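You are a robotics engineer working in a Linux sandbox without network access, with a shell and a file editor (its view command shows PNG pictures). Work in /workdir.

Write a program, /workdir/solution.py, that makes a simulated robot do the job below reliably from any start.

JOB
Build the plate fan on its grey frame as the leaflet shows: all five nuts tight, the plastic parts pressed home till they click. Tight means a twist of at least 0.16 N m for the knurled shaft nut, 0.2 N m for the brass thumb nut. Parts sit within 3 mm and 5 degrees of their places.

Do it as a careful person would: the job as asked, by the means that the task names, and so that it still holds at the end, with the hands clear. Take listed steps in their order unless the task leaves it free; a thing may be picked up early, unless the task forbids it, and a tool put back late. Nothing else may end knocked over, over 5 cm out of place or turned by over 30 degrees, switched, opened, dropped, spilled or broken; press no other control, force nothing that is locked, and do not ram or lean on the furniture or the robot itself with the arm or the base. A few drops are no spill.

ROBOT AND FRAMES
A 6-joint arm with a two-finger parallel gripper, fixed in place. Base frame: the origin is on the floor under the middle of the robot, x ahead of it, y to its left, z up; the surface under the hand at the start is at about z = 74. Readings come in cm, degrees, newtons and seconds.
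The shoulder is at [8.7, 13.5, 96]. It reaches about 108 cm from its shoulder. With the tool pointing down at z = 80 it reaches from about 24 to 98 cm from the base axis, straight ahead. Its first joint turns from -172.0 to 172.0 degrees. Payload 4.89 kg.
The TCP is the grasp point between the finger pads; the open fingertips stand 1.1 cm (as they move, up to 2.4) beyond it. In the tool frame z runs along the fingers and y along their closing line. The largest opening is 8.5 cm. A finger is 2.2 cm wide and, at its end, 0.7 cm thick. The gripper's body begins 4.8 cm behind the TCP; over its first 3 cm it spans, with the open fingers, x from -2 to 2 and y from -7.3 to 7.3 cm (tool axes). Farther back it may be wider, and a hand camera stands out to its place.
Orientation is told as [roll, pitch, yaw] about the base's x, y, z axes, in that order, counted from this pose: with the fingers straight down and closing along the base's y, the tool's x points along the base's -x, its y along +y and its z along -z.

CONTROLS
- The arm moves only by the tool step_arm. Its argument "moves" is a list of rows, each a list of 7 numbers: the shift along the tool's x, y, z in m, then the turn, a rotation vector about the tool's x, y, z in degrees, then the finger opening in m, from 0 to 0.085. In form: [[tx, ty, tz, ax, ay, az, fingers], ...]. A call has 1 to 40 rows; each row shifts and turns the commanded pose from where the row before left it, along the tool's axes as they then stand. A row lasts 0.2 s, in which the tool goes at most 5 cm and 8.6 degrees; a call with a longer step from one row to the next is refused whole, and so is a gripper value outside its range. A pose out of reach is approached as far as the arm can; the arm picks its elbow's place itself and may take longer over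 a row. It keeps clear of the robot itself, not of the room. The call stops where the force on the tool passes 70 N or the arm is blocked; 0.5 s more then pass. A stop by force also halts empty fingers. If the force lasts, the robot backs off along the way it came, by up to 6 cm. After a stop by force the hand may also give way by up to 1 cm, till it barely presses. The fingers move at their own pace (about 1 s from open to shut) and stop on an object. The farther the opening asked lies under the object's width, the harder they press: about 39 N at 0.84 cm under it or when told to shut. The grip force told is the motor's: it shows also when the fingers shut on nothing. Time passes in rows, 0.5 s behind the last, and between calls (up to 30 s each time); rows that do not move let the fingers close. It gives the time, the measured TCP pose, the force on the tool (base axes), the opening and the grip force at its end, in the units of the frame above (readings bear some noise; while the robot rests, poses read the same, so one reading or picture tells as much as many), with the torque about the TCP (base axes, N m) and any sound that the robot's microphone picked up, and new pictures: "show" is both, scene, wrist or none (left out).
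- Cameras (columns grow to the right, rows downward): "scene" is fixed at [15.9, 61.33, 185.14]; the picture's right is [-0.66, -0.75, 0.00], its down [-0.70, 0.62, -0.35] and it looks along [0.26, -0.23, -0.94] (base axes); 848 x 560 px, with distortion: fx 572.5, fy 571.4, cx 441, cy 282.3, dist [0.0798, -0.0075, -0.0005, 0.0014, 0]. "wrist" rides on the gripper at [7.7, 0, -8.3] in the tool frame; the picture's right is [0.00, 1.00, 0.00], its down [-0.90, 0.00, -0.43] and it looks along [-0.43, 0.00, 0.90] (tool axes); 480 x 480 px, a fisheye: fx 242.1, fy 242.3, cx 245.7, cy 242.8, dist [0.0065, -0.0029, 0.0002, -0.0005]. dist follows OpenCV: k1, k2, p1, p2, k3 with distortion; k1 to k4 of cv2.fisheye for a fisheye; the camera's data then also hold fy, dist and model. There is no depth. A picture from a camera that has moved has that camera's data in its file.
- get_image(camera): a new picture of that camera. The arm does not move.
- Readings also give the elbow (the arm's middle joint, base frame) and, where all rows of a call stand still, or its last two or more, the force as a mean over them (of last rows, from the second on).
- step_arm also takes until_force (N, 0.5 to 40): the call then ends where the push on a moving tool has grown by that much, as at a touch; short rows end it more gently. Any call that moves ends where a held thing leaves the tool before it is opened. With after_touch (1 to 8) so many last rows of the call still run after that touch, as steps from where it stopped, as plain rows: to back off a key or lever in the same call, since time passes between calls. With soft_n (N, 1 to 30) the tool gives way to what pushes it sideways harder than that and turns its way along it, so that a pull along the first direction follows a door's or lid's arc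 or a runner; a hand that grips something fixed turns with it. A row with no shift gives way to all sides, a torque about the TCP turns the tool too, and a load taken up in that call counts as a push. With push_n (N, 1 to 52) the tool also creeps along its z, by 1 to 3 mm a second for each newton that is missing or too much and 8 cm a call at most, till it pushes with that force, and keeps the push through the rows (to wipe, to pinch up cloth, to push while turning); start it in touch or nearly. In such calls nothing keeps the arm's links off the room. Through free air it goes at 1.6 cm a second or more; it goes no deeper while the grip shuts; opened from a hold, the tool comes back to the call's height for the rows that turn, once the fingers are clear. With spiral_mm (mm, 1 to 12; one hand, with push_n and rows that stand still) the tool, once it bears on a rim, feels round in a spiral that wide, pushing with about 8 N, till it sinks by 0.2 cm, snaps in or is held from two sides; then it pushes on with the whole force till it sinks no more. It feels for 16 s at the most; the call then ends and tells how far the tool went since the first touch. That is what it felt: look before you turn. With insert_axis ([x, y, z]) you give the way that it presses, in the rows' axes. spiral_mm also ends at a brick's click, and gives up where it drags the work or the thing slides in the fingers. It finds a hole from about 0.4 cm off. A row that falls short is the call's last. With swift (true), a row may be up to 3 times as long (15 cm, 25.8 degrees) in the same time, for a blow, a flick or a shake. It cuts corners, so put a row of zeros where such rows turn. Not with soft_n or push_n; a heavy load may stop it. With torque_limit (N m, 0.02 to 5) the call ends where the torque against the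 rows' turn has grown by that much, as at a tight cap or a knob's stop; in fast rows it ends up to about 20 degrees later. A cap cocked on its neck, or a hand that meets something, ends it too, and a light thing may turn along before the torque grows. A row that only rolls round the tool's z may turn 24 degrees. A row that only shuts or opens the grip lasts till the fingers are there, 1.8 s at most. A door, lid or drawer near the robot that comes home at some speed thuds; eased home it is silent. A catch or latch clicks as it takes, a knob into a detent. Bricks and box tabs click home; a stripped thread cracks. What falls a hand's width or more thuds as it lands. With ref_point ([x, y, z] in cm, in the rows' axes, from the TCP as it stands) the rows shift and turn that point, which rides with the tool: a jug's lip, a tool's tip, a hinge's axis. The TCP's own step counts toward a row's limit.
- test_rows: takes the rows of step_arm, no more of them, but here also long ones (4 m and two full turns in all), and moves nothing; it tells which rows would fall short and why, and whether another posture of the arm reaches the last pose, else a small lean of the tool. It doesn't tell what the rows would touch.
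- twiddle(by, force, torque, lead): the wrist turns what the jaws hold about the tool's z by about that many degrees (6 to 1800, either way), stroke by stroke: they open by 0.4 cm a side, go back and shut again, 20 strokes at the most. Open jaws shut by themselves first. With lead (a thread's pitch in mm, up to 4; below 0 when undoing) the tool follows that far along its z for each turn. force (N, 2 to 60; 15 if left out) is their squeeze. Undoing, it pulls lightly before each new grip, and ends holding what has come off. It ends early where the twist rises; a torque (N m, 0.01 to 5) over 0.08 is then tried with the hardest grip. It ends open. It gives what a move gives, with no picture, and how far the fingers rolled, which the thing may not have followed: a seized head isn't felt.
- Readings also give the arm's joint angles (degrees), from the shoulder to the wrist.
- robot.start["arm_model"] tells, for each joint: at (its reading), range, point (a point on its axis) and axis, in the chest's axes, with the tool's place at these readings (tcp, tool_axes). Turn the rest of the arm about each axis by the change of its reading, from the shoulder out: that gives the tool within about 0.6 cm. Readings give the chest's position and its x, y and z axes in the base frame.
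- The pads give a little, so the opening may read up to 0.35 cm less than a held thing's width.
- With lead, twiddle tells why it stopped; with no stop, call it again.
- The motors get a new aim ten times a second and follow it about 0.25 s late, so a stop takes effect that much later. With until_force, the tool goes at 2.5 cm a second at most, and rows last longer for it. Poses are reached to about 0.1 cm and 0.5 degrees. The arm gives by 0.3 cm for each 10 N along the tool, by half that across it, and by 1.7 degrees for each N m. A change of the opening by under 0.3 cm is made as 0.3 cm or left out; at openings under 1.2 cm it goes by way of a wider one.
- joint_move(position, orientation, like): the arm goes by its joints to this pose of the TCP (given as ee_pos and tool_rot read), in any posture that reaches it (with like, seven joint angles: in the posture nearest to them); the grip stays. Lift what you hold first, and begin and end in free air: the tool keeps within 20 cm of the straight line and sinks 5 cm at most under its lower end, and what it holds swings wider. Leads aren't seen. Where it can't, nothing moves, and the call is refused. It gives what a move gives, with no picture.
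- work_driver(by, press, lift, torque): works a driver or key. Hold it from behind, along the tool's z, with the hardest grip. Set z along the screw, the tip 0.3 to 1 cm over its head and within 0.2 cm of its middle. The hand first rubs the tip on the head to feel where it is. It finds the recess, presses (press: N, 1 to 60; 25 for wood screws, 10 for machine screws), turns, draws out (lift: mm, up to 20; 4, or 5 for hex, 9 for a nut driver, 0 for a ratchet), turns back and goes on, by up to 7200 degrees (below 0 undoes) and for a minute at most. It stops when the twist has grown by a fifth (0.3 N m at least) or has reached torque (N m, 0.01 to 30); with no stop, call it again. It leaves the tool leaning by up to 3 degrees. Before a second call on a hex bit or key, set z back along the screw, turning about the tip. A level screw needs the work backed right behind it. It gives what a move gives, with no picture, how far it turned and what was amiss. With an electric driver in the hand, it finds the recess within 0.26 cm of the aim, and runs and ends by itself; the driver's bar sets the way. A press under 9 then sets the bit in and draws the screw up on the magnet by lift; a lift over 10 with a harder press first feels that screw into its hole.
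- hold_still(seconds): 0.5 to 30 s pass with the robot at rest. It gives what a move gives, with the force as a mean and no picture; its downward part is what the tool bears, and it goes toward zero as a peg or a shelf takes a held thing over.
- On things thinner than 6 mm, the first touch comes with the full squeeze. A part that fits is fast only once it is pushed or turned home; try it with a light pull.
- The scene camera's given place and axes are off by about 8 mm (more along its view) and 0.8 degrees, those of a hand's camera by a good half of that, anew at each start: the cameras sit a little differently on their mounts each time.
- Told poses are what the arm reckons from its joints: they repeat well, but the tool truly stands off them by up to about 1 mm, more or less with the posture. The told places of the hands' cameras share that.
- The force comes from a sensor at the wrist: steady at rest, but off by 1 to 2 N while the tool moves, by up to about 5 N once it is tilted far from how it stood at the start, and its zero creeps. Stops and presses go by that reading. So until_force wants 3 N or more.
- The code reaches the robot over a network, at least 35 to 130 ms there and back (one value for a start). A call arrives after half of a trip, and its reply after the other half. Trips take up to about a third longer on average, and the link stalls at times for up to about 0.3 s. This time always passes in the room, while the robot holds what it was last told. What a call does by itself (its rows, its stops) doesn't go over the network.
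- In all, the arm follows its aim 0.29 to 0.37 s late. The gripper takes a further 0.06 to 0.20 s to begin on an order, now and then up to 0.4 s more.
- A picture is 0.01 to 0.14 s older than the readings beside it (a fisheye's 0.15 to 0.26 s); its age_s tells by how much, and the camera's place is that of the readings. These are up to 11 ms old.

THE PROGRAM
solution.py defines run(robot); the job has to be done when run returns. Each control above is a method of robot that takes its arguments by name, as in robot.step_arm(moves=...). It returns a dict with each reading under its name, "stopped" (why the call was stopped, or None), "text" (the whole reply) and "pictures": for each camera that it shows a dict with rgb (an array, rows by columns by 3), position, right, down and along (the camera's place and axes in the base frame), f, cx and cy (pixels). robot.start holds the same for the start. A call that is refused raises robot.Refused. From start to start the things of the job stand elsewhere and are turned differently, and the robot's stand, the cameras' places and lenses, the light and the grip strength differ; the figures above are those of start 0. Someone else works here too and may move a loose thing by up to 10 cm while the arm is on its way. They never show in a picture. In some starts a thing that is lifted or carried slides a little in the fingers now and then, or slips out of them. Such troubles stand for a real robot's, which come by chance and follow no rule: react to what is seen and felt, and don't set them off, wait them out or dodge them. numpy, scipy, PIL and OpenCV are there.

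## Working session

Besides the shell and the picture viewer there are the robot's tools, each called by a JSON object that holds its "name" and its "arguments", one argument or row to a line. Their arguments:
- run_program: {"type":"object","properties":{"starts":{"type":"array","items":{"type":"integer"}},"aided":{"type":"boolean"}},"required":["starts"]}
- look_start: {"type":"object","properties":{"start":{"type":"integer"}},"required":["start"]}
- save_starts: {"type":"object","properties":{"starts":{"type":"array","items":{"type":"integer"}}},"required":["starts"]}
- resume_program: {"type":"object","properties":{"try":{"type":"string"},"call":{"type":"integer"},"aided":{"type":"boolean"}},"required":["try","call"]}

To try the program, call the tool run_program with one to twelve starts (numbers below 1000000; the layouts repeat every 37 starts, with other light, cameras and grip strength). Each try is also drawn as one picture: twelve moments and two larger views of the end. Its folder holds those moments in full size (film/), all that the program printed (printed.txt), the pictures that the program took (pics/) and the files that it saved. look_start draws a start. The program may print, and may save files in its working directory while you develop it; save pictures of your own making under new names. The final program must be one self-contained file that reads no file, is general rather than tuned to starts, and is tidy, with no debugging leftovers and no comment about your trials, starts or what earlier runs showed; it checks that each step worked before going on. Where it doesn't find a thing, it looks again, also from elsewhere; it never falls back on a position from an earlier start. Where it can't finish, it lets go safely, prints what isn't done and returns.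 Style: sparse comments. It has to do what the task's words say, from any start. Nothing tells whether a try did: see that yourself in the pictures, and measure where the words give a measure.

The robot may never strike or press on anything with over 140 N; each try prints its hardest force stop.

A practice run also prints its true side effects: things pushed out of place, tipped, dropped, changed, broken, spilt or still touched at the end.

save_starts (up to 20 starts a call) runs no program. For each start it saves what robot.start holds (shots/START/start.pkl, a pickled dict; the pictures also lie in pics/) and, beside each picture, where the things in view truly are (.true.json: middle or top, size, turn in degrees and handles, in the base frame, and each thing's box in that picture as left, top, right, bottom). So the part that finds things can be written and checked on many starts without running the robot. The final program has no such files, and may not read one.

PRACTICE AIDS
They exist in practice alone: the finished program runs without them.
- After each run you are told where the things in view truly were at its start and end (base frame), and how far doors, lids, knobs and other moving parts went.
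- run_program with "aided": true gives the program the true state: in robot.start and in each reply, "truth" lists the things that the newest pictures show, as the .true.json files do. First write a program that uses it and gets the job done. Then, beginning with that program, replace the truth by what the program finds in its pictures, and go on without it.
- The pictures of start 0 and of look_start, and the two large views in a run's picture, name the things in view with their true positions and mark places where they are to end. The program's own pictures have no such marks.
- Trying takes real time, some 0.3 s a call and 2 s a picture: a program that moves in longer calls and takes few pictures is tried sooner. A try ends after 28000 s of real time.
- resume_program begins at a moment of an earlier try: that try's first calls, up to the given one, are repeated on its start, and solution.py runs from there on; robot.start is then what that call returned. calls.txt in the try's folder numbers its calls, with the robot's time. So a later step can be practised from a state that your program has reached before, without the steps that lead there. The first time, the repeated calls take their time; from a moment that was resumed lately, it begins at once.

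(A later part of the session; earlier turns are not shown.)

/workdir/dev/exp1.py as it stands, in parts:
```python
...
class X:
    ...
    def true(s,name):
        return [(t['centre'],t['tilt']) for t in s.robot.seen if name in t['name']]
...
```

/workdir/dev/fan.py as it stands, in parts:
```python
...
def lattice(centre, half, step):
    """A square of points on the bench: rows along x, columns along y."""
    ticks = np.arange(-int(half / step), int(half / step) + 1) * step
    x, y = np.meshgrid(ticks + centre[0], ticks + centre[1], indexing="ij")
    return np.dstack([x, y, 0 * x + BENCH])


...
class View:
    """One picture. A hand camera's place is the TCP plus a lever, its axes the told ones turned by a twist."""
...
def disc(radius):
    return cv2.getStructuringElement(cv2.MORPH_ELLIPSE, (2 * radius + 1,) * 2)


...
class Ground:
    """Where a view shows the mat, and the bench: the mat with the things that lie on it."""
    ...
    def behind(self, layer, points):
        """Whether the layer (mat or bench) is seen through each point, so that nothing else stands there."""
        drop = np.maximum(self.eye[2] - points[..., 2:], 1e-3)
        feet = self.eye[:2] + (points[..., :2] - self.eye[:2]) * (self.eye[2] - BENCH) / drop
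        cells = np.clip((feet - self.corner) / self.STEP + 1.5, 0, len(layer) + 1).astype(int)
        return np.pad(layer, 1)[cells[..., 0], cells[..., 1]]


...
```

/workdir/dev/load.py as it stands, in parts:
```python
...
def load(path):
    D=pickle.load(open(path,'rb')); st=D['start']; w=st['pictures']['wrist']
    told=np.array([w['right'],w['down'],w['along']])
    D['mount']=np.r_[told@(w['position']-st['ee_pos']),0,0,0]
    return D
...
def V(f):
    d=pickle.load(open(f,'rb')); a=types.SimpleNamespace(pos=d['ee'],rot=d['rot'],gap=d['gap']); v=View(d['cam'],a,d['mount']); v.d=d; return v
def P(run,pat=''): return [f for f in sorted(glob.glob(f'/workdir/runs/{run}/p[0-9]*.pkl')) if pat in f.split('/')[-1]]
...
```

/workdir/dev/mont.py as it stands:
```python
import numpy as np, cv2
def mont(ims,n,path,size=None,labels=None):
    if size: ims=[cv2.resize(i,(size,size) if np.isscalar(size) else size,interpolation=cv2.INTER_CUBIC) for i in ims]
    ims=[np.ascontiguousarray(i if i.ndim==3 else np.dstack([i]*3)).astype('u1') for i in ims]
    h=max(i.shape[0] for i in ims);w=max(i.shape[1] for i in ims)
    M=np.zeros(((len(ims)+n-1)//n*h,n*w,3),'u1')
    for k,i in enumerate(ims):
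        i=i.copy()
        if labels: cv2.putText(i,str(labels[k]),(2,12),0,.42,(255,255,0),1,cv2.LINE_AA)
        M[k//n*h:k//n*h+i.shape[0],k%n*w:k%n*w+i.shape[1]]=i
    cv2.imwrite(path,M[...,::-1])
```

```bash
cd /workdir/dev; cat x_fish.py tracer.py ed.py t17.py t20.py t18.py traced.sh ev2.sh; ls ../runs | tail -30
```

```text
import fan
from fan import *
import os,pickle,time,sys
from tracer import fmt
PLAN=[[1,1,1,2,2,3,3,3],[1,2,2,2,3,3,5],[1,1,2,3,3,5,5,5],[0,2,3,4,4,5,5,5],[3,4,4,4,5,5,5],[1,3,5,5,5,5,6],[2,5,5,7,7,8,10,10],[5,8,9,10,10,10],[5,10,10,11,12,13],[4,11,12,13,14,15],[7,14,15,15,16],[3,15,16,17,18,19]]
KEY={'guard':'wire guard','thumb nut':'thumb'}
def drop(job,step,rng):
    arm=job.arm; pos,yaw=job.seat(step,SAFE); pos[2]=BENCH+job.cruise
    if not arm.reaches(pos-SAFE*UP*.5,yaw,0): pass
    way=arm.line(pos,yaw,rng.uniform(-6,6))
    over=[i for i,(p,r) in enumerate(way) if apart(p,job.frame)<8.5]
    i=max(0,int(rng.choice(over+[len(way)-1]))-1)
    way=way+[way[-1]]*3
    if rng.random()<0.5:
        p=way[i+1][0]+np.r_[rng.uniform(-2,2,2),0]; arm.move(p,yaw,rng.uniform(-6,6)); arm.fingers(job.hold.gap+1.2); arm.stay(3); return p
    while i>30:
        arm.run(way[:20]); way=way[20:]; i-=20
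    rows=arm.rows(way[:i+4]); 
    for r in rows[i:]: r[6]=min(.085,(job.hold.gap+1.2)/100)
    arm.take(job.robot.step_arm(moves=rows)); arm.grip=rows[-1][6]*100; arm.stay(4)
    return way[i][0]
def pack(vs): return [dict(cam=v.picture,ee=v.tcp,rot=v.tool,gap=v.gap,mount=v.mount,frame=f,truth=v.truth) for v,f in vs]
def body(job,say,budget=4000,plans=PLAN):
    n=int(os.getcwd().split('start')[-1]); rng=np.random.default_rng(n); plan=list(plans[n%37%12]); t0=time.time(); J=Job
    pic=J.picture
    def picture(s):
        v=pic(s); v.gap=s.arm.gap; v.mount=s.mount; v.truth=s.robot.seen; return v
    J.picture=picture
    fv=J.frame_views
    def frame_views(s): s.lastviews=fv(s); return s.lastviews
    J.frame_views=frame_views
    fl=J.fallen
    def fallen(s,kind,before):
        r=fl(s,kind,before); key=KEY.get(kind.name,kind.name)
        tr={tuple(local(np.array(q['centre']),s.frame).round(1))+(q['tilt'],) for v,f in s.lastviews for q in v.truth or [] if key in q['name']}
        pickle.dump(dict(name=kind.name,stage=len(s.fitted),before=pack(before),after=pack(s.lastviews)),open(f'fall{s.robot.n}.pkl','wb'))
        say('FALLEN',kind.name,'->',fmt(local(at(r[1],0),s.frame)[:2])+fmt(r[0])+f' tips {np.median([g.pos[2]-74-tip_length(g.width) for g in r[2]] or [0]):.1f}' if r else 'None','truth',fmt([t for t in tr if beyond_frame(np.array(t))<9]))
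        return r
    J.fallen=fallen
    sh=J.shut
    def shut(s,kind,g):
        z=s.arm.pos[2]-g.pos[2]; gaps=[]; f=s.arm.fingers
        s.arm.fingers=lambda x:(f(x),gaps.append(s.arm.gap))
        r=sh(s,kind,g); del s.arm.fingers
        if sys._getframe(1).f_code.co_name=='take_out': say('FISH shut',fmt(g),f'rel yaw {wrap(g.yaw-s.frame[2]):.0f} cost {g.cost:.0f} crowd {s.crowding([g],g.pos)[0]:.0f} above {z:.1f} gap {gaps[0]}',str(r))
        return r
    sf=J.slide_frame
    def slide_frame(s,shift):
        f0=s.frame.copy(); sf(s,shift); say('FISH slide',fmt(shift),'went',fmt(s.frame-f0))
    J.slide_frame=slide_frame
    J.shut=shut
    ins=J.insert
    def insert(s,step):
        if len(s.fitted) in plan and s.holding():
            plan.remove(len(s.fitted)); p=drop(s,step,rng); say('DROP',step.kind.name,fmt(local(p,s.frame))); s.hold.told=1; return False
        return ins(s,step)
    J.insert=insert
    bn=J.bring_near
    def bring_near(s,step):
        if time.time()-t0>budget or not plan and s.hold is None and step.kind not in s.upset: raise Failed('TEST OVER')
        return bn(s,step)
    J.bring_near=bring_near
    try: job.build()
    except Exception as e:
        import traceback; say('END',repr(e),'' if isinstance(e,Failed) else traceback.format_exc())
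    job.withdraw()
import pickle,time,os,sys,numpy as np
import fan
from spy import Spy
def fmt(x):
    if isinstance(x,fan.Step): return f'{x.kind.name}@{x.place}'
    if isinstance(x,fan.Kind): return x.name+('~'+fmt(x.size[:2])+fmt(x.top) if x.upright else '')
    if isinstance(x,fan.Grasp): return 'G'+fmt((x.pos-(0,0,74),x.yaw,x.tilt,x.width))
    if isinstance(x,fan.View) or isinstance(x,list) and x and isinstance(x[0],tuple) and isinstance(x[0][0],fan.View): return 'view'
    if isinstance(x,(tuple,list,np.ndarray)): return '('+' '.join(fmt(y) for y in x)+')'
    if isinstance(x,(float,np.floating)): return f'{x:.2f}'
    return str(x)
def ground(d):
    if not isinstance(d,dict): return d
    g=fan.Ground.__new__(fan.Ground); g.__dict__.update(d); return g
def run(robot,state=None,body=None,pics=True):
    spy=Spy(robot); t0=time.time(); ev=open('events.txt','w'); jobs=[]
    def say(*a):
        l=f'{spy.n} '+' '.join(a); ev.write(l+'\n'); ev.flush(); spy.note(l)
    def hook(cls,name,extra=None):
        fn=getattr(cls,name)
        def w(self,*a,**k):
            try: r=fn(self,*a,**k)
            except Exception as e: say(name,*map(fmt,a),'RAISED',repr(e)); raise
            say(name,*map(fmt,a),'->',fmt(r),extra(self,r) if extra else ''); return r
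        setattr(cls,name,w)
    J=fan.Job
    for n in ('locate','plan_set_down','is_bare','put_down','insert','feel_top','survey','way_nearer','recover','plan_grasp','close_on','frame_stayed','stands','plan_roll','fish','take_out','slide_frame'):
        if hasattr(J,n): hook(J,n)
    hook(J,'grasp',lambda s,r:f'gap {s.arm.gap} yaw {s.arm.yaw:.0f} tilt {s.arm.tilt:.0f} '+(fmt(s.hold.foot) if s.hold else ''))
    hook(J,'lower',lambda s,r:f'foot {s.arm.height-s.hang:.2f} F {s.arm.reply["contact_force"]}')
    hook(J,'fit_frame',lambda s,r:'d'+fmt(r[0][:3]-s.frame)); hook(fan.Hold,'slide')
    hook(J,'calibrate',lambda s,r:fmt(s.mount)+fmt(s.frame)); hook(J,'find_frame',lambda s,r:fmt(s.frame))
    hook(J,'press',lambda s,r:f'F {s.arm.reply["contact_force"]} h {s.arm.height:.2f} {s.arm.clicked} gap {s.arm.gap}'); hook(J,'tighten')
    fp=fan.fit_part
    def fit_part(view,kind,pose,*a):
        r=fp(view,kind,pose,*a); say('fit_part',kind.name,'d'+fmt(r[0]-pose),fmt(r[1])); return r
    fan.fit_part=fit_part
    pic=J.picture
    def picture(s):
        v=pic(s); tag=sys._getframe(1).f_code.co_name
        if tag=='look': tag=sys._getframe(2).f_code.co_name.strip('<>')
        if pics: pickle.dump(dict(tag=tag,cam=v.picture,ee=s.arm.pos,rot=s.arm.rot,gap=s.arm.gap,mount=s.mount,frame=s.frame,n=len(s.fitted),truth=spy.last.get('truth')),open(f'p{spy.n:04d}_{tag}.pkl','wb'))
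        return v
    J.picture=picture
    holding=J.holding
    def holding2(s):
        r=holding(s)
        if not r and not getattr(s.hold,'told',0):
            s.hold.told=1; o=spy.get_image(camera='wrist'); key={'shaft nut':'shaft nut','thumb nut':'thumb'}.get(s.hold.kind.name,s.hold.kind.name)
            pickle.dump(dict(tag='slip',cam=o['pictures']['wrist'],ee=s.arm.pos,rot=s.arm.rot,gap=s.arm.gap,mount=s.mount,frame=s.frame,n=len(s.fitted),truth=o.get('truth')),open(f'p{spy.n:04d}_slip.pkl','wb'))
            say('SLIP False',s.hold.kind.name,'tcp',fmt(s.arm.pos-(0,0,74)),'src',fmt(s.hold.source),str([(q['centre'],q['tilt']) for q in o.get('truth',[]) if key in q['name']]))
        return r
    J.holding=holding2
    fit=J.fit
    def fit2(s,step):
        fit(s,step); say('DONE',fmt(step),f'real {time.time()-t0:.0f}s cpu {time.process_time():.0f}s')
        pickle.dump(dict(mount=s.mount,frame=s.frame,n=len(s.fitted),loose=[(f.kind.name,f.pose,f.likeness,f.rival) for f in s.loose if not f.kind.upright],grounds=[g.__dict__ for g in s.grounds],camera=s.camera),open(f'state{spy.n}.pkl','wb'))
    J.fit=fit2
    init=J.__init__
    def init2(s,r):
        if state:
            st=pickle.load(open(state,'rb')); K={q.kind.name:q.kind for q in fan.LEAFLET}
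            s.robot=r; s.arm=fan.Arm(r); s.hold=None; s.upset=set()
            s.mount,s.frame,s.grounds,s.camera=st['mount'],st['frame'],[ground(g) for g in st['grounds']],st['camera']; s.fitted=list(fan.LEAFLET[:st['n']]); s.loose=[fan.Find(K[a],*b) for a,*b in st['loose']]
        else: init(s,r)
    J.__init__=init2
    if body: body(J(spy),say)
    else: fan.run(spy)
    print(f'real {time.time()-t0:.0f}s')
def sub(f,a,b):
    f='/workdir/dev/src/'+f; s=open(f).read(); assert s.count(a)==1,(f,a,s.count(a)); open(f,'w').write(s.replace(a,b))
def between(f,a,b,new):
    f='/workdir/dev/src/'+f; s=open(f).read(); assert s.count(a)==1,(f,a,s.count(a)); i=s.index(a); j=s.index(b,i) if b else len(s); open(f,'w').write(s[:i]+new+s[j:])
A,M,B,C,D,J='a_head.py','a_models.py','b_arm.py','c_view.py','d_site.py','e_job.py'
from t11 import *
import re
K={q.kind.name:q.kind for q in LEAFLET}
def falls(pat,names=None):
    for f in sorted(glob.glob(f'/workdir/runs/{pat}/fall*.pkl'),key=lambda f:(f.split('/')[-2],int(re.findall(r'\d+',f)[-1]))):
        D=pickle.load(open(f,'rb')); D['id']='_'.join(re.findall(r'\d+',f)[-2:]); D['kind']=K[D['name']]
        if names and D['name'] not in names: continue
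        D['b'],D['a']=([(VV(d),d['frame']) for d in D[w]] for w in('before','after')); D['fr']=D['a'][0][1]
        key=KEY.get(D['name'],D['name']); qs=[q for d in D['after'] for q in d['truth'] or [] if key in q['name'] and '(' not in q['name']]
        D['qs']=qs; yield D
if __name__=='__main__':
  for D in falls('024*',('guard','impeller')):
    kind=D['kind']; h=find_hub(kind,D['b'],D['a']); q=[q for q in D['qs'] if 'sleeve' not in q['name']]; q=q[0] if q else None
    if h: print(D['id'],kind.name,(h[0]-h[1]*kind.top/2-q['centre']).round(1),round(np.degrees(np.arccos(h[1][2]))),q['tilt'])
from t11 import *
from t19 import arm_of
import traceback
def job_of(n,d):
    arm,st=arm_of(n%37); j=Job.__new__(Job); j.arm=arm; j.robot=types.SimpleNamespace(test_rows=lambda moves:''); arm.robot=j.robot
    j.frame=d['frame']; j.hold=None; j.fitted=list(LEAFLET[:d['n']]); j.loose=[]; j.grounds=[]; j.upset={s.kind for s in LEAFLET}; return j
from tracer import fmt
for r in ('026_start49','026_start57','026_start52'):
    f=sorted(glob.glob(f'/workdir/runs/{r}/p*_locate.pkl'))[-1]; d=pickle.load(open(f,'rb')); v=VV(d); j=job_of(int(r[9:]),d)
    fs=j.note(v,v.pos[:2],13,0.1); print(r,[(fmt(q.kind),fmt(q.pose),round(q.likeness,2)) for q in fs if not q.kind.upright or q.kind.upright in(SLEEVE,ROTOR)])
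j.grounds=[Ground(v,v.pos[:2],55)]; j.upset=set()
for kind,pose in [(CAPACITOR,(46.14,90.36,y)) for y in (139.8,150,160,130)]+[(SLEEVE,(64.3,87.3,0)),(SLEEVE,(66,90,0)),(COVER,(46,88,140)),(COVER,(46,88,50)),(THUMB,(65,89,0))]:
    try: g=j.plan_grasp(kind,np.array(pose)); print(kind.name,pose,round(apart(pose,j.arm.axis),1),fmt(g),round(j.arm.roll(g.pos,g.yaw)),round(wrap(g.yaw-pose[2],90)))
    except Failed as e: print(kind.name,pose,round(apart(pose,j.arm.axis),1),e)
from t17 import *
import sys
class F: 
    def __init__(s,k,p): s.kind=k; s.pose=p
for D in falls('024*',[k for k in K if k not in('guard','impeller')]):
    kind=D['kind']; fitted=list(LEAFLET[:D['stage']]); fr=D['fr']
    tr={tuple(local(np.array(q['centre']),fr).round(1))+(q['tilt'],) for q in D['qs']}
    tr=[t for t in tr if beyond_frame(np.array(t))<4 and not any(s.kind is kind and apart(s.place,t)<0.3 for s in fitted)]
    loose=[]
    for d in D['before']:
        for q in d['truth'] or []:
            for n,k in K.items():
                if KEY.get(n,n) in q['name'] and k is not kind and beyond_frame(local(np.array(q['centre']),fr))>0 and '(' not in q['name']: loose.append(F(k,(*q['centre'][:2],0)))
    s=find_fallen(kind,D['b'],D['a'],fitted,loose)
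    if s is None and not tr: continue
    m=s.mean(0) if s is not None else None
    e=min([apart(m,t) for t in tr]) if tr and m is not None else None
    if e is None or e>0.45: print(D['id'],kind.name,None if m is None else m.round(1),[tuple(map(float,t)) for t in tr],None if e is None else round(e,1))
#!/bin/sh
# self-contained program with the tracer appended
cd /workdir/dev; sh build.sh
python3 - <<'Y'
f=open('fan.py').read().replace('def run(robot):','def run_job(robot):')
t=open('tracer.py').read().replace('import fan\n','class _NS:\n    def __getattr__(s,n): return globals()[n]\n    def __setattr__(s,n,v): globals()[n]=v\nfan=_NS()\n').replace('from spy import Spy\n',open('spy.py').read()).replace('fan.run(spy)','run_job(spy)')
open('../solution.py','w').write(f+'\n\n'+t)
Y
#!/bin/sh
python3 /workdir/dev/ev.py $1 | grep -v "slide view\|plan_set_down\|put_down.*True\|insert.*False\|put_down -> False\|fit_part.* 0.00$\|fit_frame" | cut -c1-${2:-110}
026_start55
026_start56
026_start57
026_start58
026_start59
026_start60
028_start49
028_start50
028_start51
028_start52
028_start53
028_start54
028_start55
028_start56
028_start57
028_start58
028_start59
028_start60
029_start86
029_start87
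029_start88
029_start89
029_start90
029_start91
029_start92
029_start93
029_start94
029_start95
029_start96
029_start97
```

```bash
cd /workdir/dev; cat t11.py t19.py; ls ../runs/029_start94 | head -50; grep -n "" ../runs/029_start94/events.txt | tail -60 | cut -c1-200
```

```text
from load import *
import sys
def VV(d):
    a=types.SimpleNamespace(pos=d['ee'],rot=d['rot'],gap=d['gap']); v=View(d['cam'],a,d['mount']); v.d=d; return v
KEY={'guard':'wire guard','thumb nut':'thumb'}
def drops():
    for f in sorted(glob.glob('/workdir/runs/023*/drop*.pkl')):
        D=pickle.load(open(f,'rb')); key=KEY.get(D['name'],D['name']); fr=D['after'][0]['frame']
        old=[q['centre'] for d in D['before'] for q in d['truth'] or [] if key in q['name']]
        new=[q for d in D['after'] for q in d['truth'] or [] if key in q['name'] and min([np.linalg.norm(np.subtract(q['centre'],o)) for o in old] or [9])>1]
        D['q']=new[0] if new else None; D['id']=f[-13:-10]+'_'+f[-5]; D['fr']=fr
        yield D
if __name__=='__main__':
    ims=[];lab=[]
    for D in drops():
        q=D['q']; fr=D['fr']; p=local(np.array(q['centre']),fr) if q else None
        inside=q is not None and beyond_frame(p)<2.5
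        print(D['id'],D['stage'],D['name'],'at',local(D['at'],fr)[:2].round(0),'->',None if q is None else (p.round(1).tolist(),q['tilt']),'IN' if inside else '')
        if inside:
            v=min(map(VV,D['after']),key=lambda v:apart(v.pos,q['centre'])); x,y,rgb,s=v.plan(q['centre'],10,q['centre'][2]-74,0.09); ims.append(rgb.clip(0,255)); lab.append(D['id']+' '+D['name'])
    mont(ims,6,'/workdir/a.png',222,lab)
import pickle,glob,json,types,numpy as np
from fan import *
def arm_of(n):
    d=pickle.load(open(f'/workdir/shots/{n}/start.pkl','rb')); return Arm(types.SimpleNamespace(start=d)),d
if __name__=='__main__':
  arm,_=arm_of(12)
  for tilt in (0,15,25,35,45,55,60,-15,-25,-35):
    out=[]
    for rel in ((180,165,150,135,120) if tilt>=0 else (0,15,30,45,60)):
      for sg in (1,-1):
        for r in np.arange(80,125,0.5):
            p=arm.axis[:2]+(r,0); g=Grasp.over(p,0.3,0,tilt,2.0); yaw=arm.outward(g.pos)+sg*rel; g=Grasp.over(p,0.3,yaw,tilt,2.0)
            if min(arm.slack(g.pos+k*UP,yaw,tilt) for k in(0,SAFE+1))<1.2: break
        out.append(r)
    print(tilt,np.array(out).tolist())
  for n in range(24):
    arm,d=arm_of(n); T=[]
    for f in glob.glob(f'/workdir/shots/{n}/pics/*.true.json'):
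        t=json.load(open(f)); t=t if isinstance(t,list) else t.get('things',t)
        T+=[(round(apart(q['centre'],arm.axis),1),q['name']) for q in t if 'centre' in q]
    print(n,arm.axis.round(1),[t for t in sorted(set(T),reverse=True)][:4])
calls.txt
events.txt
fall308.pkl
fall343.pkl
fall645.pkl
film
film.png
log.txt
pics
printed.txt
solution.py
state101.pkl
state142.pkl
state185.pkl
state226.pkl
state266.pkl
state394.pkl
state448.pkl
state494.pkl
state544.pkl
state598.pkl
201:508 locate terminal block -> (terminal block (51.91 2.30 117.68)) 
202:509 plan_grasp terminal block (51.91 2.30 117.68) -> G((51.91 2.30 3.31) 297.68 0 1.78) 
203:517 fit_part terminal block d(-0.06 0.01 0.51) 0.82
204:519 close_on terminal block G((51.91 2.30 3.31) 297.68 0 1.78) -> True 
205:521 grasp terminal block (51.91 2.30 117.68) G((51.91 2.30 3.31) 297.68 0 1.78) -> True gap 1.81 yaw -62 tilt 0 (0.02 -0.00 3.25)
206:529 slide view -> 0 
207:529 fit_frame view (3 2 1.50) -> ((56.05 43.40 263.53) 0.82 46) d(0.04 -0.00 -0.12)
208:529 frame_stayed view (13.00 -1.80) -> True 
209:531 lower terminal block@(13.0, -1.8) -> True foot 1.01 F [-0.4, -0.8, 4.7]
210:531 insert terminal block@(13.0, -1.8) -> True 
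211:538 feel_top terminal block 0.45 -> 1.05 
212:542 press terminal block@(13.0, -1.8) -> None F [-3.8, -2.1, 19.2] h 5.49 True gap 0.0
213:544 DONE terminal block@(13.0, -1.8) real 1526s cpu 161s
214:546 fit_frame view -> ((56.00 43.41 263.69) 0.95 483) d(-0.01 0.01 0.03)
215:556 fit_frame view -> ((56.02 43.39 263.65) 0.96 520) d(0.01 -0.02 -0.03)
216:556 fit_frame view -> ((55.99 43.37 263.66) 0.92 476) d(-0.01 -0.04 -0.03)
217:556 fit_frame view -> ((56.01 43.38 263.61) 0.93 421) d(0.01 -0.03 -0.08)
218:556 fit_frame view -> ((56.00 43.38 263.68) 0.89 449) d(-0.00 -0.03 -0.00)
219:556 fit_frame view -> ((56.00 43.36 263.68) 0.92 426) d(-0.01 -0.06 -0.01)
220:559 fit_part capacitor d(-0.03 0.03 2.69) 0.95
221:559 locate capacitor -> (capacitor (39.90 38.27 162.69)) 
222:560 plan_grasp capacitor (39.90 38.27 162.69) -> G((39.90 38.27 3.40) 342.69 0 2.00) 
223:569 fit_part capacitor d(-0.02 -0.02 0.12) 0.79
224:571 close_on capacitor G((39.90 38.27 3.40) 342.69 0 2.00) -> True 
225:573 grasp capacitor (39.90 38.27 162.69) G((39.90 38.27 3.40) 342.69 0 2.00) -> True gap 1.99 yaw -18 tilt 0 (-0.02 0.00 3.48)
226:581 slide view -> 0 
227:581 fit_frame view (3 2 1.50) -> ((55.96 43.49 263.96) 0.89 49) d(-0.04 0.08 0.27)
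228:581 frame_stayed view (13.00 1.80) -> True 
229:587 lower capacitor@(13.0, 1.8) -> True foot 1.02 F [-0.7, -1.0, 6.4]
230:587 insert capacitor@(13.0, 1.8) -> True 
231:592 feel_top capacitor 0.45 -> 1.12 
232:596 press capacitor@(13.0, 1.8) -> None F [-4.7, -2.0, 21.0] h 5.89 True gap 0.0
233:598 DONE capacitor@(13.0, 1.8) real 1629s cpu 166s
234:600 fit_frame view -> ((56.03 43.38 263.71) 0.95 473) d(0.02 -0.03 0.03)
235:611 fit_frame view -> ((56.01 43.37 263.66) 0.96 508) d(-0.02 -0.01 -0.05)
236:611 fit_frame view -> ((56.00 43.42 263.70) 0.92 477) d(-0.03 0.04 -0.02)
237:611 fit_frame view -> ((56.01 43.38 263.62) 0.91 405) d(-0.02 0.00 -0.09)
238:611 fit_frame view -> ((56.01 43.39 263.64) 0.89 437) d(-0.02 0.01 -0.07)
239:611 fit_frame view -> ((56.00 43.35 263.61) 0.90 397) d(-0.03 -0.03 -0.10)
240:614 fit_part cover d(-0.02 0.05 2.11) 1.00
241:614 locate cover -> (cover (74.71 0.32 130.11)) 
242:615 plan_grasp cover (74.71 0.32 130.11) -> G((74.71 0.32 3.90) 400.11 0 5.40) 
243:622 fit_part cover d(0.01 -0.01 0.18) 0.90
244:624 close_on cover G((74.71 0.32 3.90) 400.11 0 5.40) -> True 
245:626 grasp cover (74.71 0.32 130.11) G((74.71 0.32 3.90) 400.11 0 5.40) -> True gap 5.43 yaw 40 tilt 0 (0.06 -0.00 3.93)
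246:631 DROP cover (12.85 -0.92 16.93)
247:632 put_down -> False 
248:645 fit_frame view -> ((56.01 43.42 263.63) 0.97 512) d(-0.02 0.04 -0.09)
249:645 fit_frame view -> ((56.00 43.37 263.68) 0.91 467) d(-0.02 -0.01 -0.03)
250:645 fit_frame view -> ((56.00 43.37 263.64) 0.93 414) d(-0.02 -0.01 -0.08)
251:645 fit_frame view -> ((56.03 43.41 263.68) 0.89 440) d(0.00 0.03 -0.03)
252:645 fit_frame view -> ((56.00 43.39 263.61) 0.91 400) d(-0.02 0.01 -0.10)
253:645 FALLEN cover -> None truth ((8.80 -17.20 1.90 180))
254:645 fish cover view -> None 
255:647 fit_frame view -> ((56.02 43.40 263.67) 0.95 471) d(0.01 -0.02 0.04)
256:682 survey 16 36 -> None 
257:721 survey 11 31 -> None 
258:771 survey 8 27 -> None 
259:771 locate cover RAISED Failed('no cover was found')
260:771 END Failed('no cover was found') 
```

View /workdir/shots/20/pics/000_scene.png

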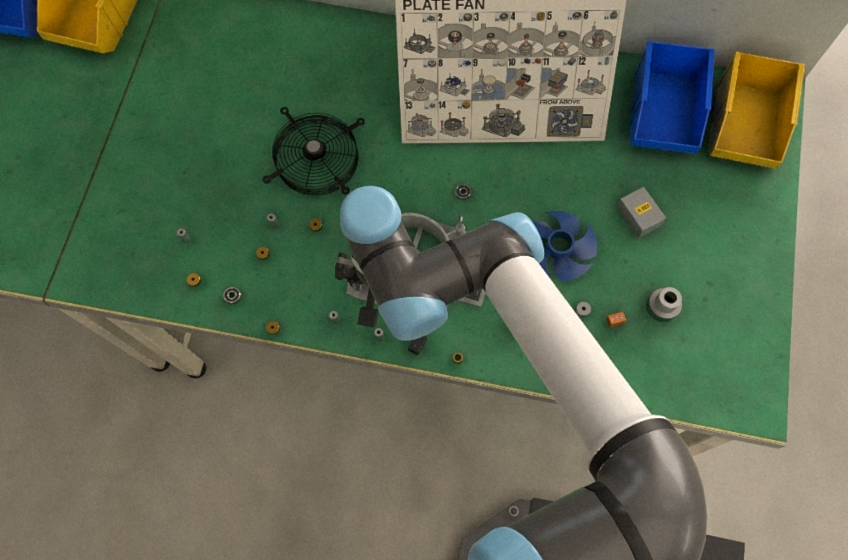

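```bash
cd /workdir/dev; cat spy.py; sed -n '/^64[0-9] /,$p' ../runs/029_start94/log.txt | cut -c1-170 | grep -v get_image | head -130 | awk 'NR%1==0' | grep -i -B2 "stop" | head -40; cat ../runs/029_start94/printed.txt | tail; python3 - <<'E'
import json
t=json.load(open('/workdir/shots/20/pics/000_scene.true.json'))
t=t if isinstance(t,list) else t.get('things',t)
for q in t:
    if any(k in q['name'] for k in('leaf','bin','frame','bench')): print(q)
E
```

```text
import numpy as np,time,pickle
class Spy:
    """logs every call into log.txt"""
    def __init__(s,r):
        s.r=r; s.start=r.start; s.Refused=r.Refused; s.n=0; s.f=open('log.txt','w'); s.truth={}; s.last=None; s.t0=time.time()
    def note(s,*a):
        s.f.write('# '+' '.join(str(x) for x in a)+'\n'); s.f.flush()
    def __getattr__(s,name):
        fn=getattr(s.r,name)
        def call(**k):
            o=fn(**k); s.n+=1; s.last=o
            kk={a:b for a,b in k.items() if a!='moves'}
            l=f"{s.n} {name[:4]} {len(k['moves']) if 'moves' in k else ''} {kk if kk else ''}"
            if 'ee_pos' in o:
                p=np.array(o['ee_pos'])-(0,0,74)
                l+=f" p{p.round(2).tolist()} r{np.round(o['tool_rot'],1).tolist()} F{np.round(o.get('mean force',o['contact_force']),1).tolist()} M{np.round(o['moment'],2).tolist()} g{o['finger_gap']}/{o['grasp_force']}"
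                ex=[x for x in o['text'].split('\n') if not x.startswith(('time','ee_pos','tool_rot','contact_force','moment','finger_gap','grasp_force','joint angles','elbow','chest','mean force','truth'))]
                if ex: l+=' | '+' | '.join(ex)[:400]
            s.f.write(l+'\n'); s.f.flush()
            if 'truth' in o and name=='get_image': s.seen=o['truth']
            return o
        return call
real 2249s
{'name': 'plate fan frame', 'centre': [55.6, 40.4, 79.5], 'size': [26.2, 20.0, 11.0], 'yaw': -96.0, 'tilt': 0, 'foot_top_z': [74.0, 85.0], 'box': [347, 212, 485, 309]}
```

```bash
cd /workdir/dev; awk '$1>=647 && $1<=690' ../runs/029_start94/log.txt | cut -c1-210 | grep -v "get_" ; grep -c . ../runs/029_start94/log.txt; awk '$1>=690' ../runs/029_start94/log.txt | grep -i "stop\|block\|force" | cut -c1-250
```

```text
648 step 7  p[60.85, 33.24, 16.12] r[-0.3, 0.1, 19.0] F[-0.1, 0.2, -0.6] M[-0.03, 0.0, 0.01] g6.33/0.1 | joints allow a turn about the tool's z of: [170.0, -170.0]
650 step 15  p[82.2, -1.25, 16.29] r[0.0, -0.1, -11.1] F[0.2, -0.2, -0.5] M[0.03, 0.03, 0.01] g6.33/0.0 | joints allow a turn about the tool's z of: [170.0, -170.0]
652 step 32  p[77.12, 50.41, 15.78] r[0.4, 0.1, 179.2] F[0.7, -0.4, -0.3] M[0.05, 0.1, 0.0] g6.33/0.0 | joints allow a turn about the tool's z of: [320.0, -20.0]
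653 step 4  p[77.12, 50.35, 15.98] r[-0.1, 0.2, 179.7] F[0.1, -0.6, -0.1] M[0.08, 0.01, 0.01] g6.33/0.0 | joints allow a turn about the tool's z of: [320.0, -20.0]
655 step 7  p[89.84, 50.53, 16.37] r[0.1, 25.2, 177.7] F[-1.9, -1.6, 4.6] M[-0.08, 0.01, -0.01] g6.4/1.7 | joints allow a turn about the tool's z of: [330.0, -20.0]
657 step 15  p[85.36, 15.04, 15.45] r[-0.3, -0.2, 154.1] F[0.1, -0.3, -0.3] M[0.04, 0.0, 0.01] g6.37/0.0 | joints allow a turn about the tool's z of: [320.0, -20.0] | heard: thud
660 step 1  p[85.38, 15.02, 16.07] r[-0.3, -0.2, 154.1] F[0.3, -0.3, -0.7] M[0.05, 0.04, 0.0] g6.37/0.1 | joints allow a turn about the tool's z of: [320.0, -20.0]
661 step 28  p[40.25, 76.27, 27.82] r[-0.1, 0.2, -150.5] F[0.1, -0.6, -0.6] M[0.08, 0.01, 0.01] g6.33/0.0 | joints allow a turn about the tool's z of: [320.0, -20.0]
663 step 28  p[44.91, 65.27, 27.71] r[-0.2, -0.2, 49.4] F[0.1, -0.1, -0.4] M[0.0, 0.01, 0.01] g6.33/0.0 | joints allow a turn about the tool's z of: [170.0, -170.0]
665 step 25  p[59.11, 64.84, 27.79] r[-0.1, 0.1, -165.7] F[-0.1, -0.3, -0.3] M[0.04, -0.01, 0.02] g6.33/0.1 | joints allow a turn about the tool's z of: [320.0, -20.0]
667 step 28  p[45.69, 39.81, 27.64] r[0.0, -0.3, 31.6] F[0.0, -0.1, -0.2] M[0.01, 0.01, 0.01] g6.33/0.0 | joints allow a turn about the tool's z of: [170.0, -170.0]
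669 step 28  p[76.78, 64.92, 25.37] r[-0.3, 25.4, -171.0] F[0.4, -0.8, -0.3] M[0.07, 0.01, 0.07] g6.33/0.1 | joints allow a turn about the tool's z of: [330.0, -20.0]
670 step 4  p[76.74, 64.95, 25.21] r[0.0, 24.7, -170.9] F[0.4, -0.7, -0.3] M[0.06, -0.01, 0.06] g6.33/0.2 | joints allow a turn about the tool's z of: [330.0, -20.0]
672 step 28  p[81.01, 40.21, 27.79] r[-0.2, 0.3, 19.3] F[0.1, -0.3, -0.7] M[0.03, 0.02, 0.0] g6.33/0.0 | joints allow a turn about the tool's z of: [170.0, -170.0]
674 step 15  p[57.4, 13.04, 27.85] r[-0.2, 0.3, 0.0] F[0.0, -0.2, -0.4] M[0.03, 0.01, 0.0] g6.33/0.1 | joints allow a turn about the tool's z of: [170.0, -170.0]
675 step 4  p[57.34, 13.06, 27.59] r[0.3, 0.1, -0.5] F[0.2, -0.2, -0.3] M[0.03, 0.02, 0.01] g6.33/0.0 | joints allow a turn about the tool's z of: [170.0, -170.0]
677 step 8  p[73.24, 15.77, 27.6] r[0.3, 0.0, 1.9] F[-0.1, 0.2, -0.7] M[-0.02, -0.02, 0.0] g6.33/0.1 | joints allow a turn about the tool's z of: [170.0, -170.0]
679 step 9  p[83.19, -1.13, 27.59] r[0.2, 0.2, -10.6] F[0.0, -0.2, -0.3] M[0.02, 0.0, 0.0] g6.33/0.0 | joints allow a turn about the tool's z of: [170.0, -170.0]
681 step 10  p[63.74, -9.26, 27.6] r[-0.2, 0.1, -22.1] F[0.2, -0.3, -0.3] M[0.04, 0.02, 0.01] g6.33/0.1 | joints allow a turn about the tool's z of: [170.0, -170.0]
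683 step 15  p[90.1, 13.2, 16.08] r[0.3, 0.0, -0.1] F[-1.2, -0.6, 2.0] M[0.18, 0.03, 0.06] g6.37/0.4 | joints allow a turn about the tool's z of: [170.0, -170.0]
686 step 36  p[39.04, 79.59, 22.61] r[0.1, 0.1, -148.8] F[0.7, -0.5, -0.2] M[0.07, 0.09, 0.0] g6.33/0.1 | joints allow a turn about the tool's z of: [320.0, -20.0]
688 step 28  p[42.74, 70.94, 22.54] r[-0.1, -0.1, 53.0] F[0.0, 0.0, -0.8] M[0.0, 0.0, 0.01] g6.33/0.1 | joints allow a turn about the tool's z of: [170.0, -170.0]
690 step 28  p[50.08, 86.63, 20.1] r[-0.2, 25.2, -150.8] F[0.2, -0.4, -0.7] M[0.03, -0.05, 0.03] g6.33/0.0 | joints allow a turn about the tool's z of: [320.0, -20.0]
1033
```

```bash
cd /workdir/dev; ls ../runs/029_start94/pics | tail -5; ls ../runs/029_start94/pics | wc -l; cat load.py; grep -n "" ../runs/029_start94/calls.txt | sed -n '645,660p' | cut -c1-150; ls ../runs/028_start49 | grep "^p" | head -40 | tr '\n' ' '
```

```text
827_wrist.png
829_wrist.json
829_wrist.png
831_wrist.json
831_wrist.png
432
import pickle,numpy as np,types,time,cv2
from fan import *
from mont import mont
def load(path):
    D=pickle.load(open(path,'rb')); st=D['start']; w=st['pictures']['wrist']
    told=np.array([w['right'],w['down'],w['along']])
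    D['mount']=np.r_[told@(w['position']-st['ee_pos']),0,0,0]
    return D
def mk(d,mount):
    if d['cam']['model']!='fisheye': return View(d['cam'])
    a=types.SimpleNamespace(pos=np.array(d['ee']),rot=np.array([d['cam'][k] for k in('right','down','along')]).T@np.array([[0,1,0],[-.9028,0,-.4301],[-.4301,0,.9028]]),gap=d['gap'])
    return View(d['cam'],a,mount)
def overlay(v,P,k=2,col=(255,0,0),im=None,mask=True):
    if im is None:
        im=np.clip(v.rgb,0,255).astype('u1')
        if mask: im[v.usable==0]=im[v.usable==0]//2+np.array([60,0,60],'u1')
        im=cv2.resize(im,None,fx=k,fy=k,interpolation=cv2.INTER_CUBIC)
    for u in v.project(P): cv2.circle(im,tuple(int(round(x)) for x in (u+.5)*k-.5),1,col,-1)
    return im
import glob
def V(f):
    d=pickle.load(open(f,'rb')); a=types.SimpleNamespace(pos=d['ee'],rot=d['rot'],gap=d['gap']); v=View(d['cam'],a,d['mount']); v.d=d; return v
def P(run,pat=''): return [f for f in sorted(glob.glob(f'/workdir/runs/{run}/p[0-9]*.pkl')) if pat in f.split('/')[-1]]
def tile(f,name,half=4,h=None,idx=0):
    v=V(f); ts=sorted([q for q in v.d['truth'] if name in q['name']],key=lambda q:apart(q['centre'],v.pos)); t=ts[idx]
    x,y,rgb,seen=v.plan(t['centre'],half,(t['foot_top_z'][1]-74) if h is None else h,half/100); return np.clip(rgb,0,255).astype('u1'),t
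def byn(run,n,pat): return [f for f in P(run,pat) if pickle.load(open(f,'rb'))['n']==n]
645:645 1512.5 s get_image
646:646 1520.1 s step_arm
647:647 1520.2 s get_image
648:648 1522.5 s step_arm
649:649 1522.6 s get_image
650:650 1528.7 s step_arm
651:651 1528.7 s get_image
652:652 1538.1 s step_arm
653:653 1539.7 s step_arm
654:654 1539.7 s get_image
655:655 1544.3 s step_arm
656:656 1544.4 s get_image
657:657 1550.0 s step_arm
658:658 1550.1 s get_image
659:659 1551.7 s get_image
660:660 1552.8 s step_arm
p0003_find_frame.pkl p0005_calibrate.pkl p0007_calibrate.pkl p0009_calibrate.pkl p0011_calibrate.pkl p0013_calibrate.pkl p0015_calibrate.pkl p0017_measure_frame.pkl p0019_frame_views.pkl p0021_frame_views.pkl p0023_frame_views.pkl p0025_frame_views.pkl p0027_frame_views.pkl p0030_survey.pkl p0032_survey.pkl p0034_survey.pkl p0036_survey.pkl p0038_survey.pkl p0040_survey.pkl p0042_locate.pkl p0049_grasp.pkl p0052_grasp.pkl p0054_slip.pkl p0057_frame_views.pkl p0059_frame_views.pkl p0061_frame_views.pkl p0063_frame_views.pkl p0065_frame_views.pkl p0067_measure_frame.pkl p0069_locate.pkl p0086_grasp.pkl p0089_grasp.pkl p0095_insert.pkl p0106_measure_frame.pkl p0108_frame_views.pkl p0110_frame_views.pkl p0112_frame_views.pkl p0114_frame_views.pkl p0116_frame_views.pkl p0118_locate.pkl 
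```

```bash
cd /workdir/dev; cat mont.py; cat > t22.py <<'E'
from t11 import *
import json
def scene_of(run):
    out=[]
    for f in sorted(glob.glob(f'/workdir/runs/{run}/pics/*_scene.json'))[:2]:
        c=json.load(open(f)); c['rgb']=cv2.imread(f[:-4]+'png')[...,::-1].copy(); out.append(View(c))
    return out[-1]
def obstacles(grounds,frame):
    points = lattice(frame, 60, 1.0)
    bench = np.uint8(np.any([g.behind(g.bench, points) for g in grounds], axis=0))
    hull = cv2.fillConvexPoly(np.zeros_like(bench), cv2.convexHull(cv2.findNonZero(bench)), 1)
    return points,bench,hull,cv2.morphologyEx(hull - bench, cv2.MORPH_OPEN, disc(4)) > 0
if __name__=='__main__':
  ims=[];lab=[]
  for n in range(49,61):
    run=f'028_start{n}'; vs=[V(f) for f in P(run) if any(t in f for t in('calibrate','survey'))][:14]; fr=V(P(run,'frame_views')[0]).d['frame']
    gs=[Ground(v,fr if 'cal' in v.d['tag'] else v.pos,45 if 'cal' in v.d['tag'] else 55) for v in vs]+[Ground(scene_of(run),fr,75)]
    pts,b,h,o=obstacles(gs,fr); im=np.zeros((*b.shape,3),'u1'); im[b>0]=(60,112,78); im[(h>0)&(b==0)]=(90,90,90); im[o]=(255,60,60)
    im=cv2.resize(im,None,fx=3,fy=3,interpolation=0); c=lambda p:tuple(int(x) for x in ((np.array(p[:2])-pts[0,0,:2])*3+1)[::-1])
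    T={q['name']:q['centre'] for v in vs for q in v.d['truth'] or []}
    for p in T.values(): cv2.circle(im,c(p),3,(255,255,0),-1)
    dm=[]
    for f in P(run):
        d=pickle.load(open(f,'rb')); cv2.circle(im,c(d['ee']),1,(255,255,255) if d['ee'][2]<74+22 else (0,160,255),-1)
        if o.any(): dm.append((round(np.linalg.norm(pts[o][:,:2]-d['ee'][:2],axis=1).min(),1),round(d['ee'][2]-74),d['tag']))
    print(n,sorted(dm)[:3],'parts',sorted(round(np.linalg.norm(pts[o][:,:2]-p[:2],axis=1).min(),1) for p in T.values())[:2] if o.any() else None)
    ims.append(im[::-1,::-1]); lab.append(str(n))
  mont(ims,4,'/workdir/a.png',363,lab)
E
time python3 t22.py
```

```text
import numpy as np, cv2
def mont(ims,n,path,size=None,labels=None):
    if size: ims=[cv2.resize(i,(size,size) if np.isscalar(size) else size,interpolation=cv2.INTER_CUBIC) for i in ims]
    ims=[np.ascontiguousarray(i if i.ndim==3 else np.dstack([i]*3)).astype('u1') for i in ims]
    h=max(i.shape[0] for i in ims);w=max(i.shape[1] for i in ims)
    M=np.zeros(((len(ims)+n-1)//n*h,n*w,3),'u1')
    for k,i in enumerate(ims):
        i=i.copy()
        if labels: cv2.putText(i,str(labels[k]),(2,12),0,.42,(255,255,0),1,cv2.LINE_AA)
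        M[k//n*h:k//n*h+i.shape[0],k%n*w:k%n*w+i.shape[1]]=i
    cv2.imwrite(path,M[...,::-1])
49 [(np.float64(8.2), 22, 'way_nearer'), (np.float64(8.4), 3, 'grasp'), (np.float64(8.4), 4, 'grasp')] parts [np.float64(8.4), np.float64(21.2)]
50 [(np.float64(0.1), 28, 'survey'), (np.float64(0.5), 16, 'locate'), (np.float64(5.8), 3, 'grasp')] parts [np.float64(18.8), np.float64(20.0)]
51 [(np.float64(5.6), 21, 'frame_views'), (np.float64(5.6), 21, 'frame_views'), (np.float64(5.6), 22, 'frame_views')] parts [np.float64(13.8), np.float64(18.2)]
52 [(np.float64(1.1), 27, 'survey'), (np.float64(5.8), 3, 'grasp'), (np.float64(5.8), 5, 'grasp')] parts [np.float64(5.8), np.float64(16.5)]
53 [(np.float64(0.5), 16, 'locate'), (np.float64(0.6), 28, 'survey'), (np.float64(1.6), 28, 'survey')] parts [np.float64(6.7), np.float64(13.3)]
54 [(np.float64(4.1), 22, 'frame_views'), (np.float64(4.1), 22, 'frame_views'), (np.float64(4.2), 21, 'frame_views')] parts [np.float64(11.5), np.float64(18.8)]
55 [(np.float64(0.9), 28, 'survey'), (np.float64(4.5), 16, 'locate'), (np.float64(8.6), 28, 'survey')] parts [np.float64(10.7), np.float64(14.8)]
56 [(np.float64(7.2), 28, 'survey'), (np.float64(7.7), 3, 'grasp'), (np.float64(7.7), 4, 'grasp')] parts [np.float64(7.6), np.float64(16.2)]
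57 [(np.float64(0.4), 23, 'find_frame'), (np.float64(2.4), 26, 'find_frame'), (np.float64(2.5), 25, 'find_frame')] parts [np.float64(11.9), np.float64(17.3)]
58 [(np.float64(3.4), 16, 'measure_frame'), (np.float64(4.2), 16, 'measure_frame'), (np.float64(4.2), 16, 'measure_frame')] parts [np.float64(7.9), np.float64(15.3)]
59 [(np.float64(1.5), 16, 'locate'), (np.float64(2.1), 28, 'survey'), (np.float64(6.1), 16, 'locate')] parts [np.float64(9.3), np.float64(20.5)]
60 [(np.float64(1.8), 27, 'survey'), (np.float64(9.5), 16, 'measure_frame'), (np.float64(10.2), 16, 'measure_frame')] parts [np.float64(22.9), np.float64(23.6)]
real	0m17.560s
user	0m12.880s
sys	0m2.215s
```

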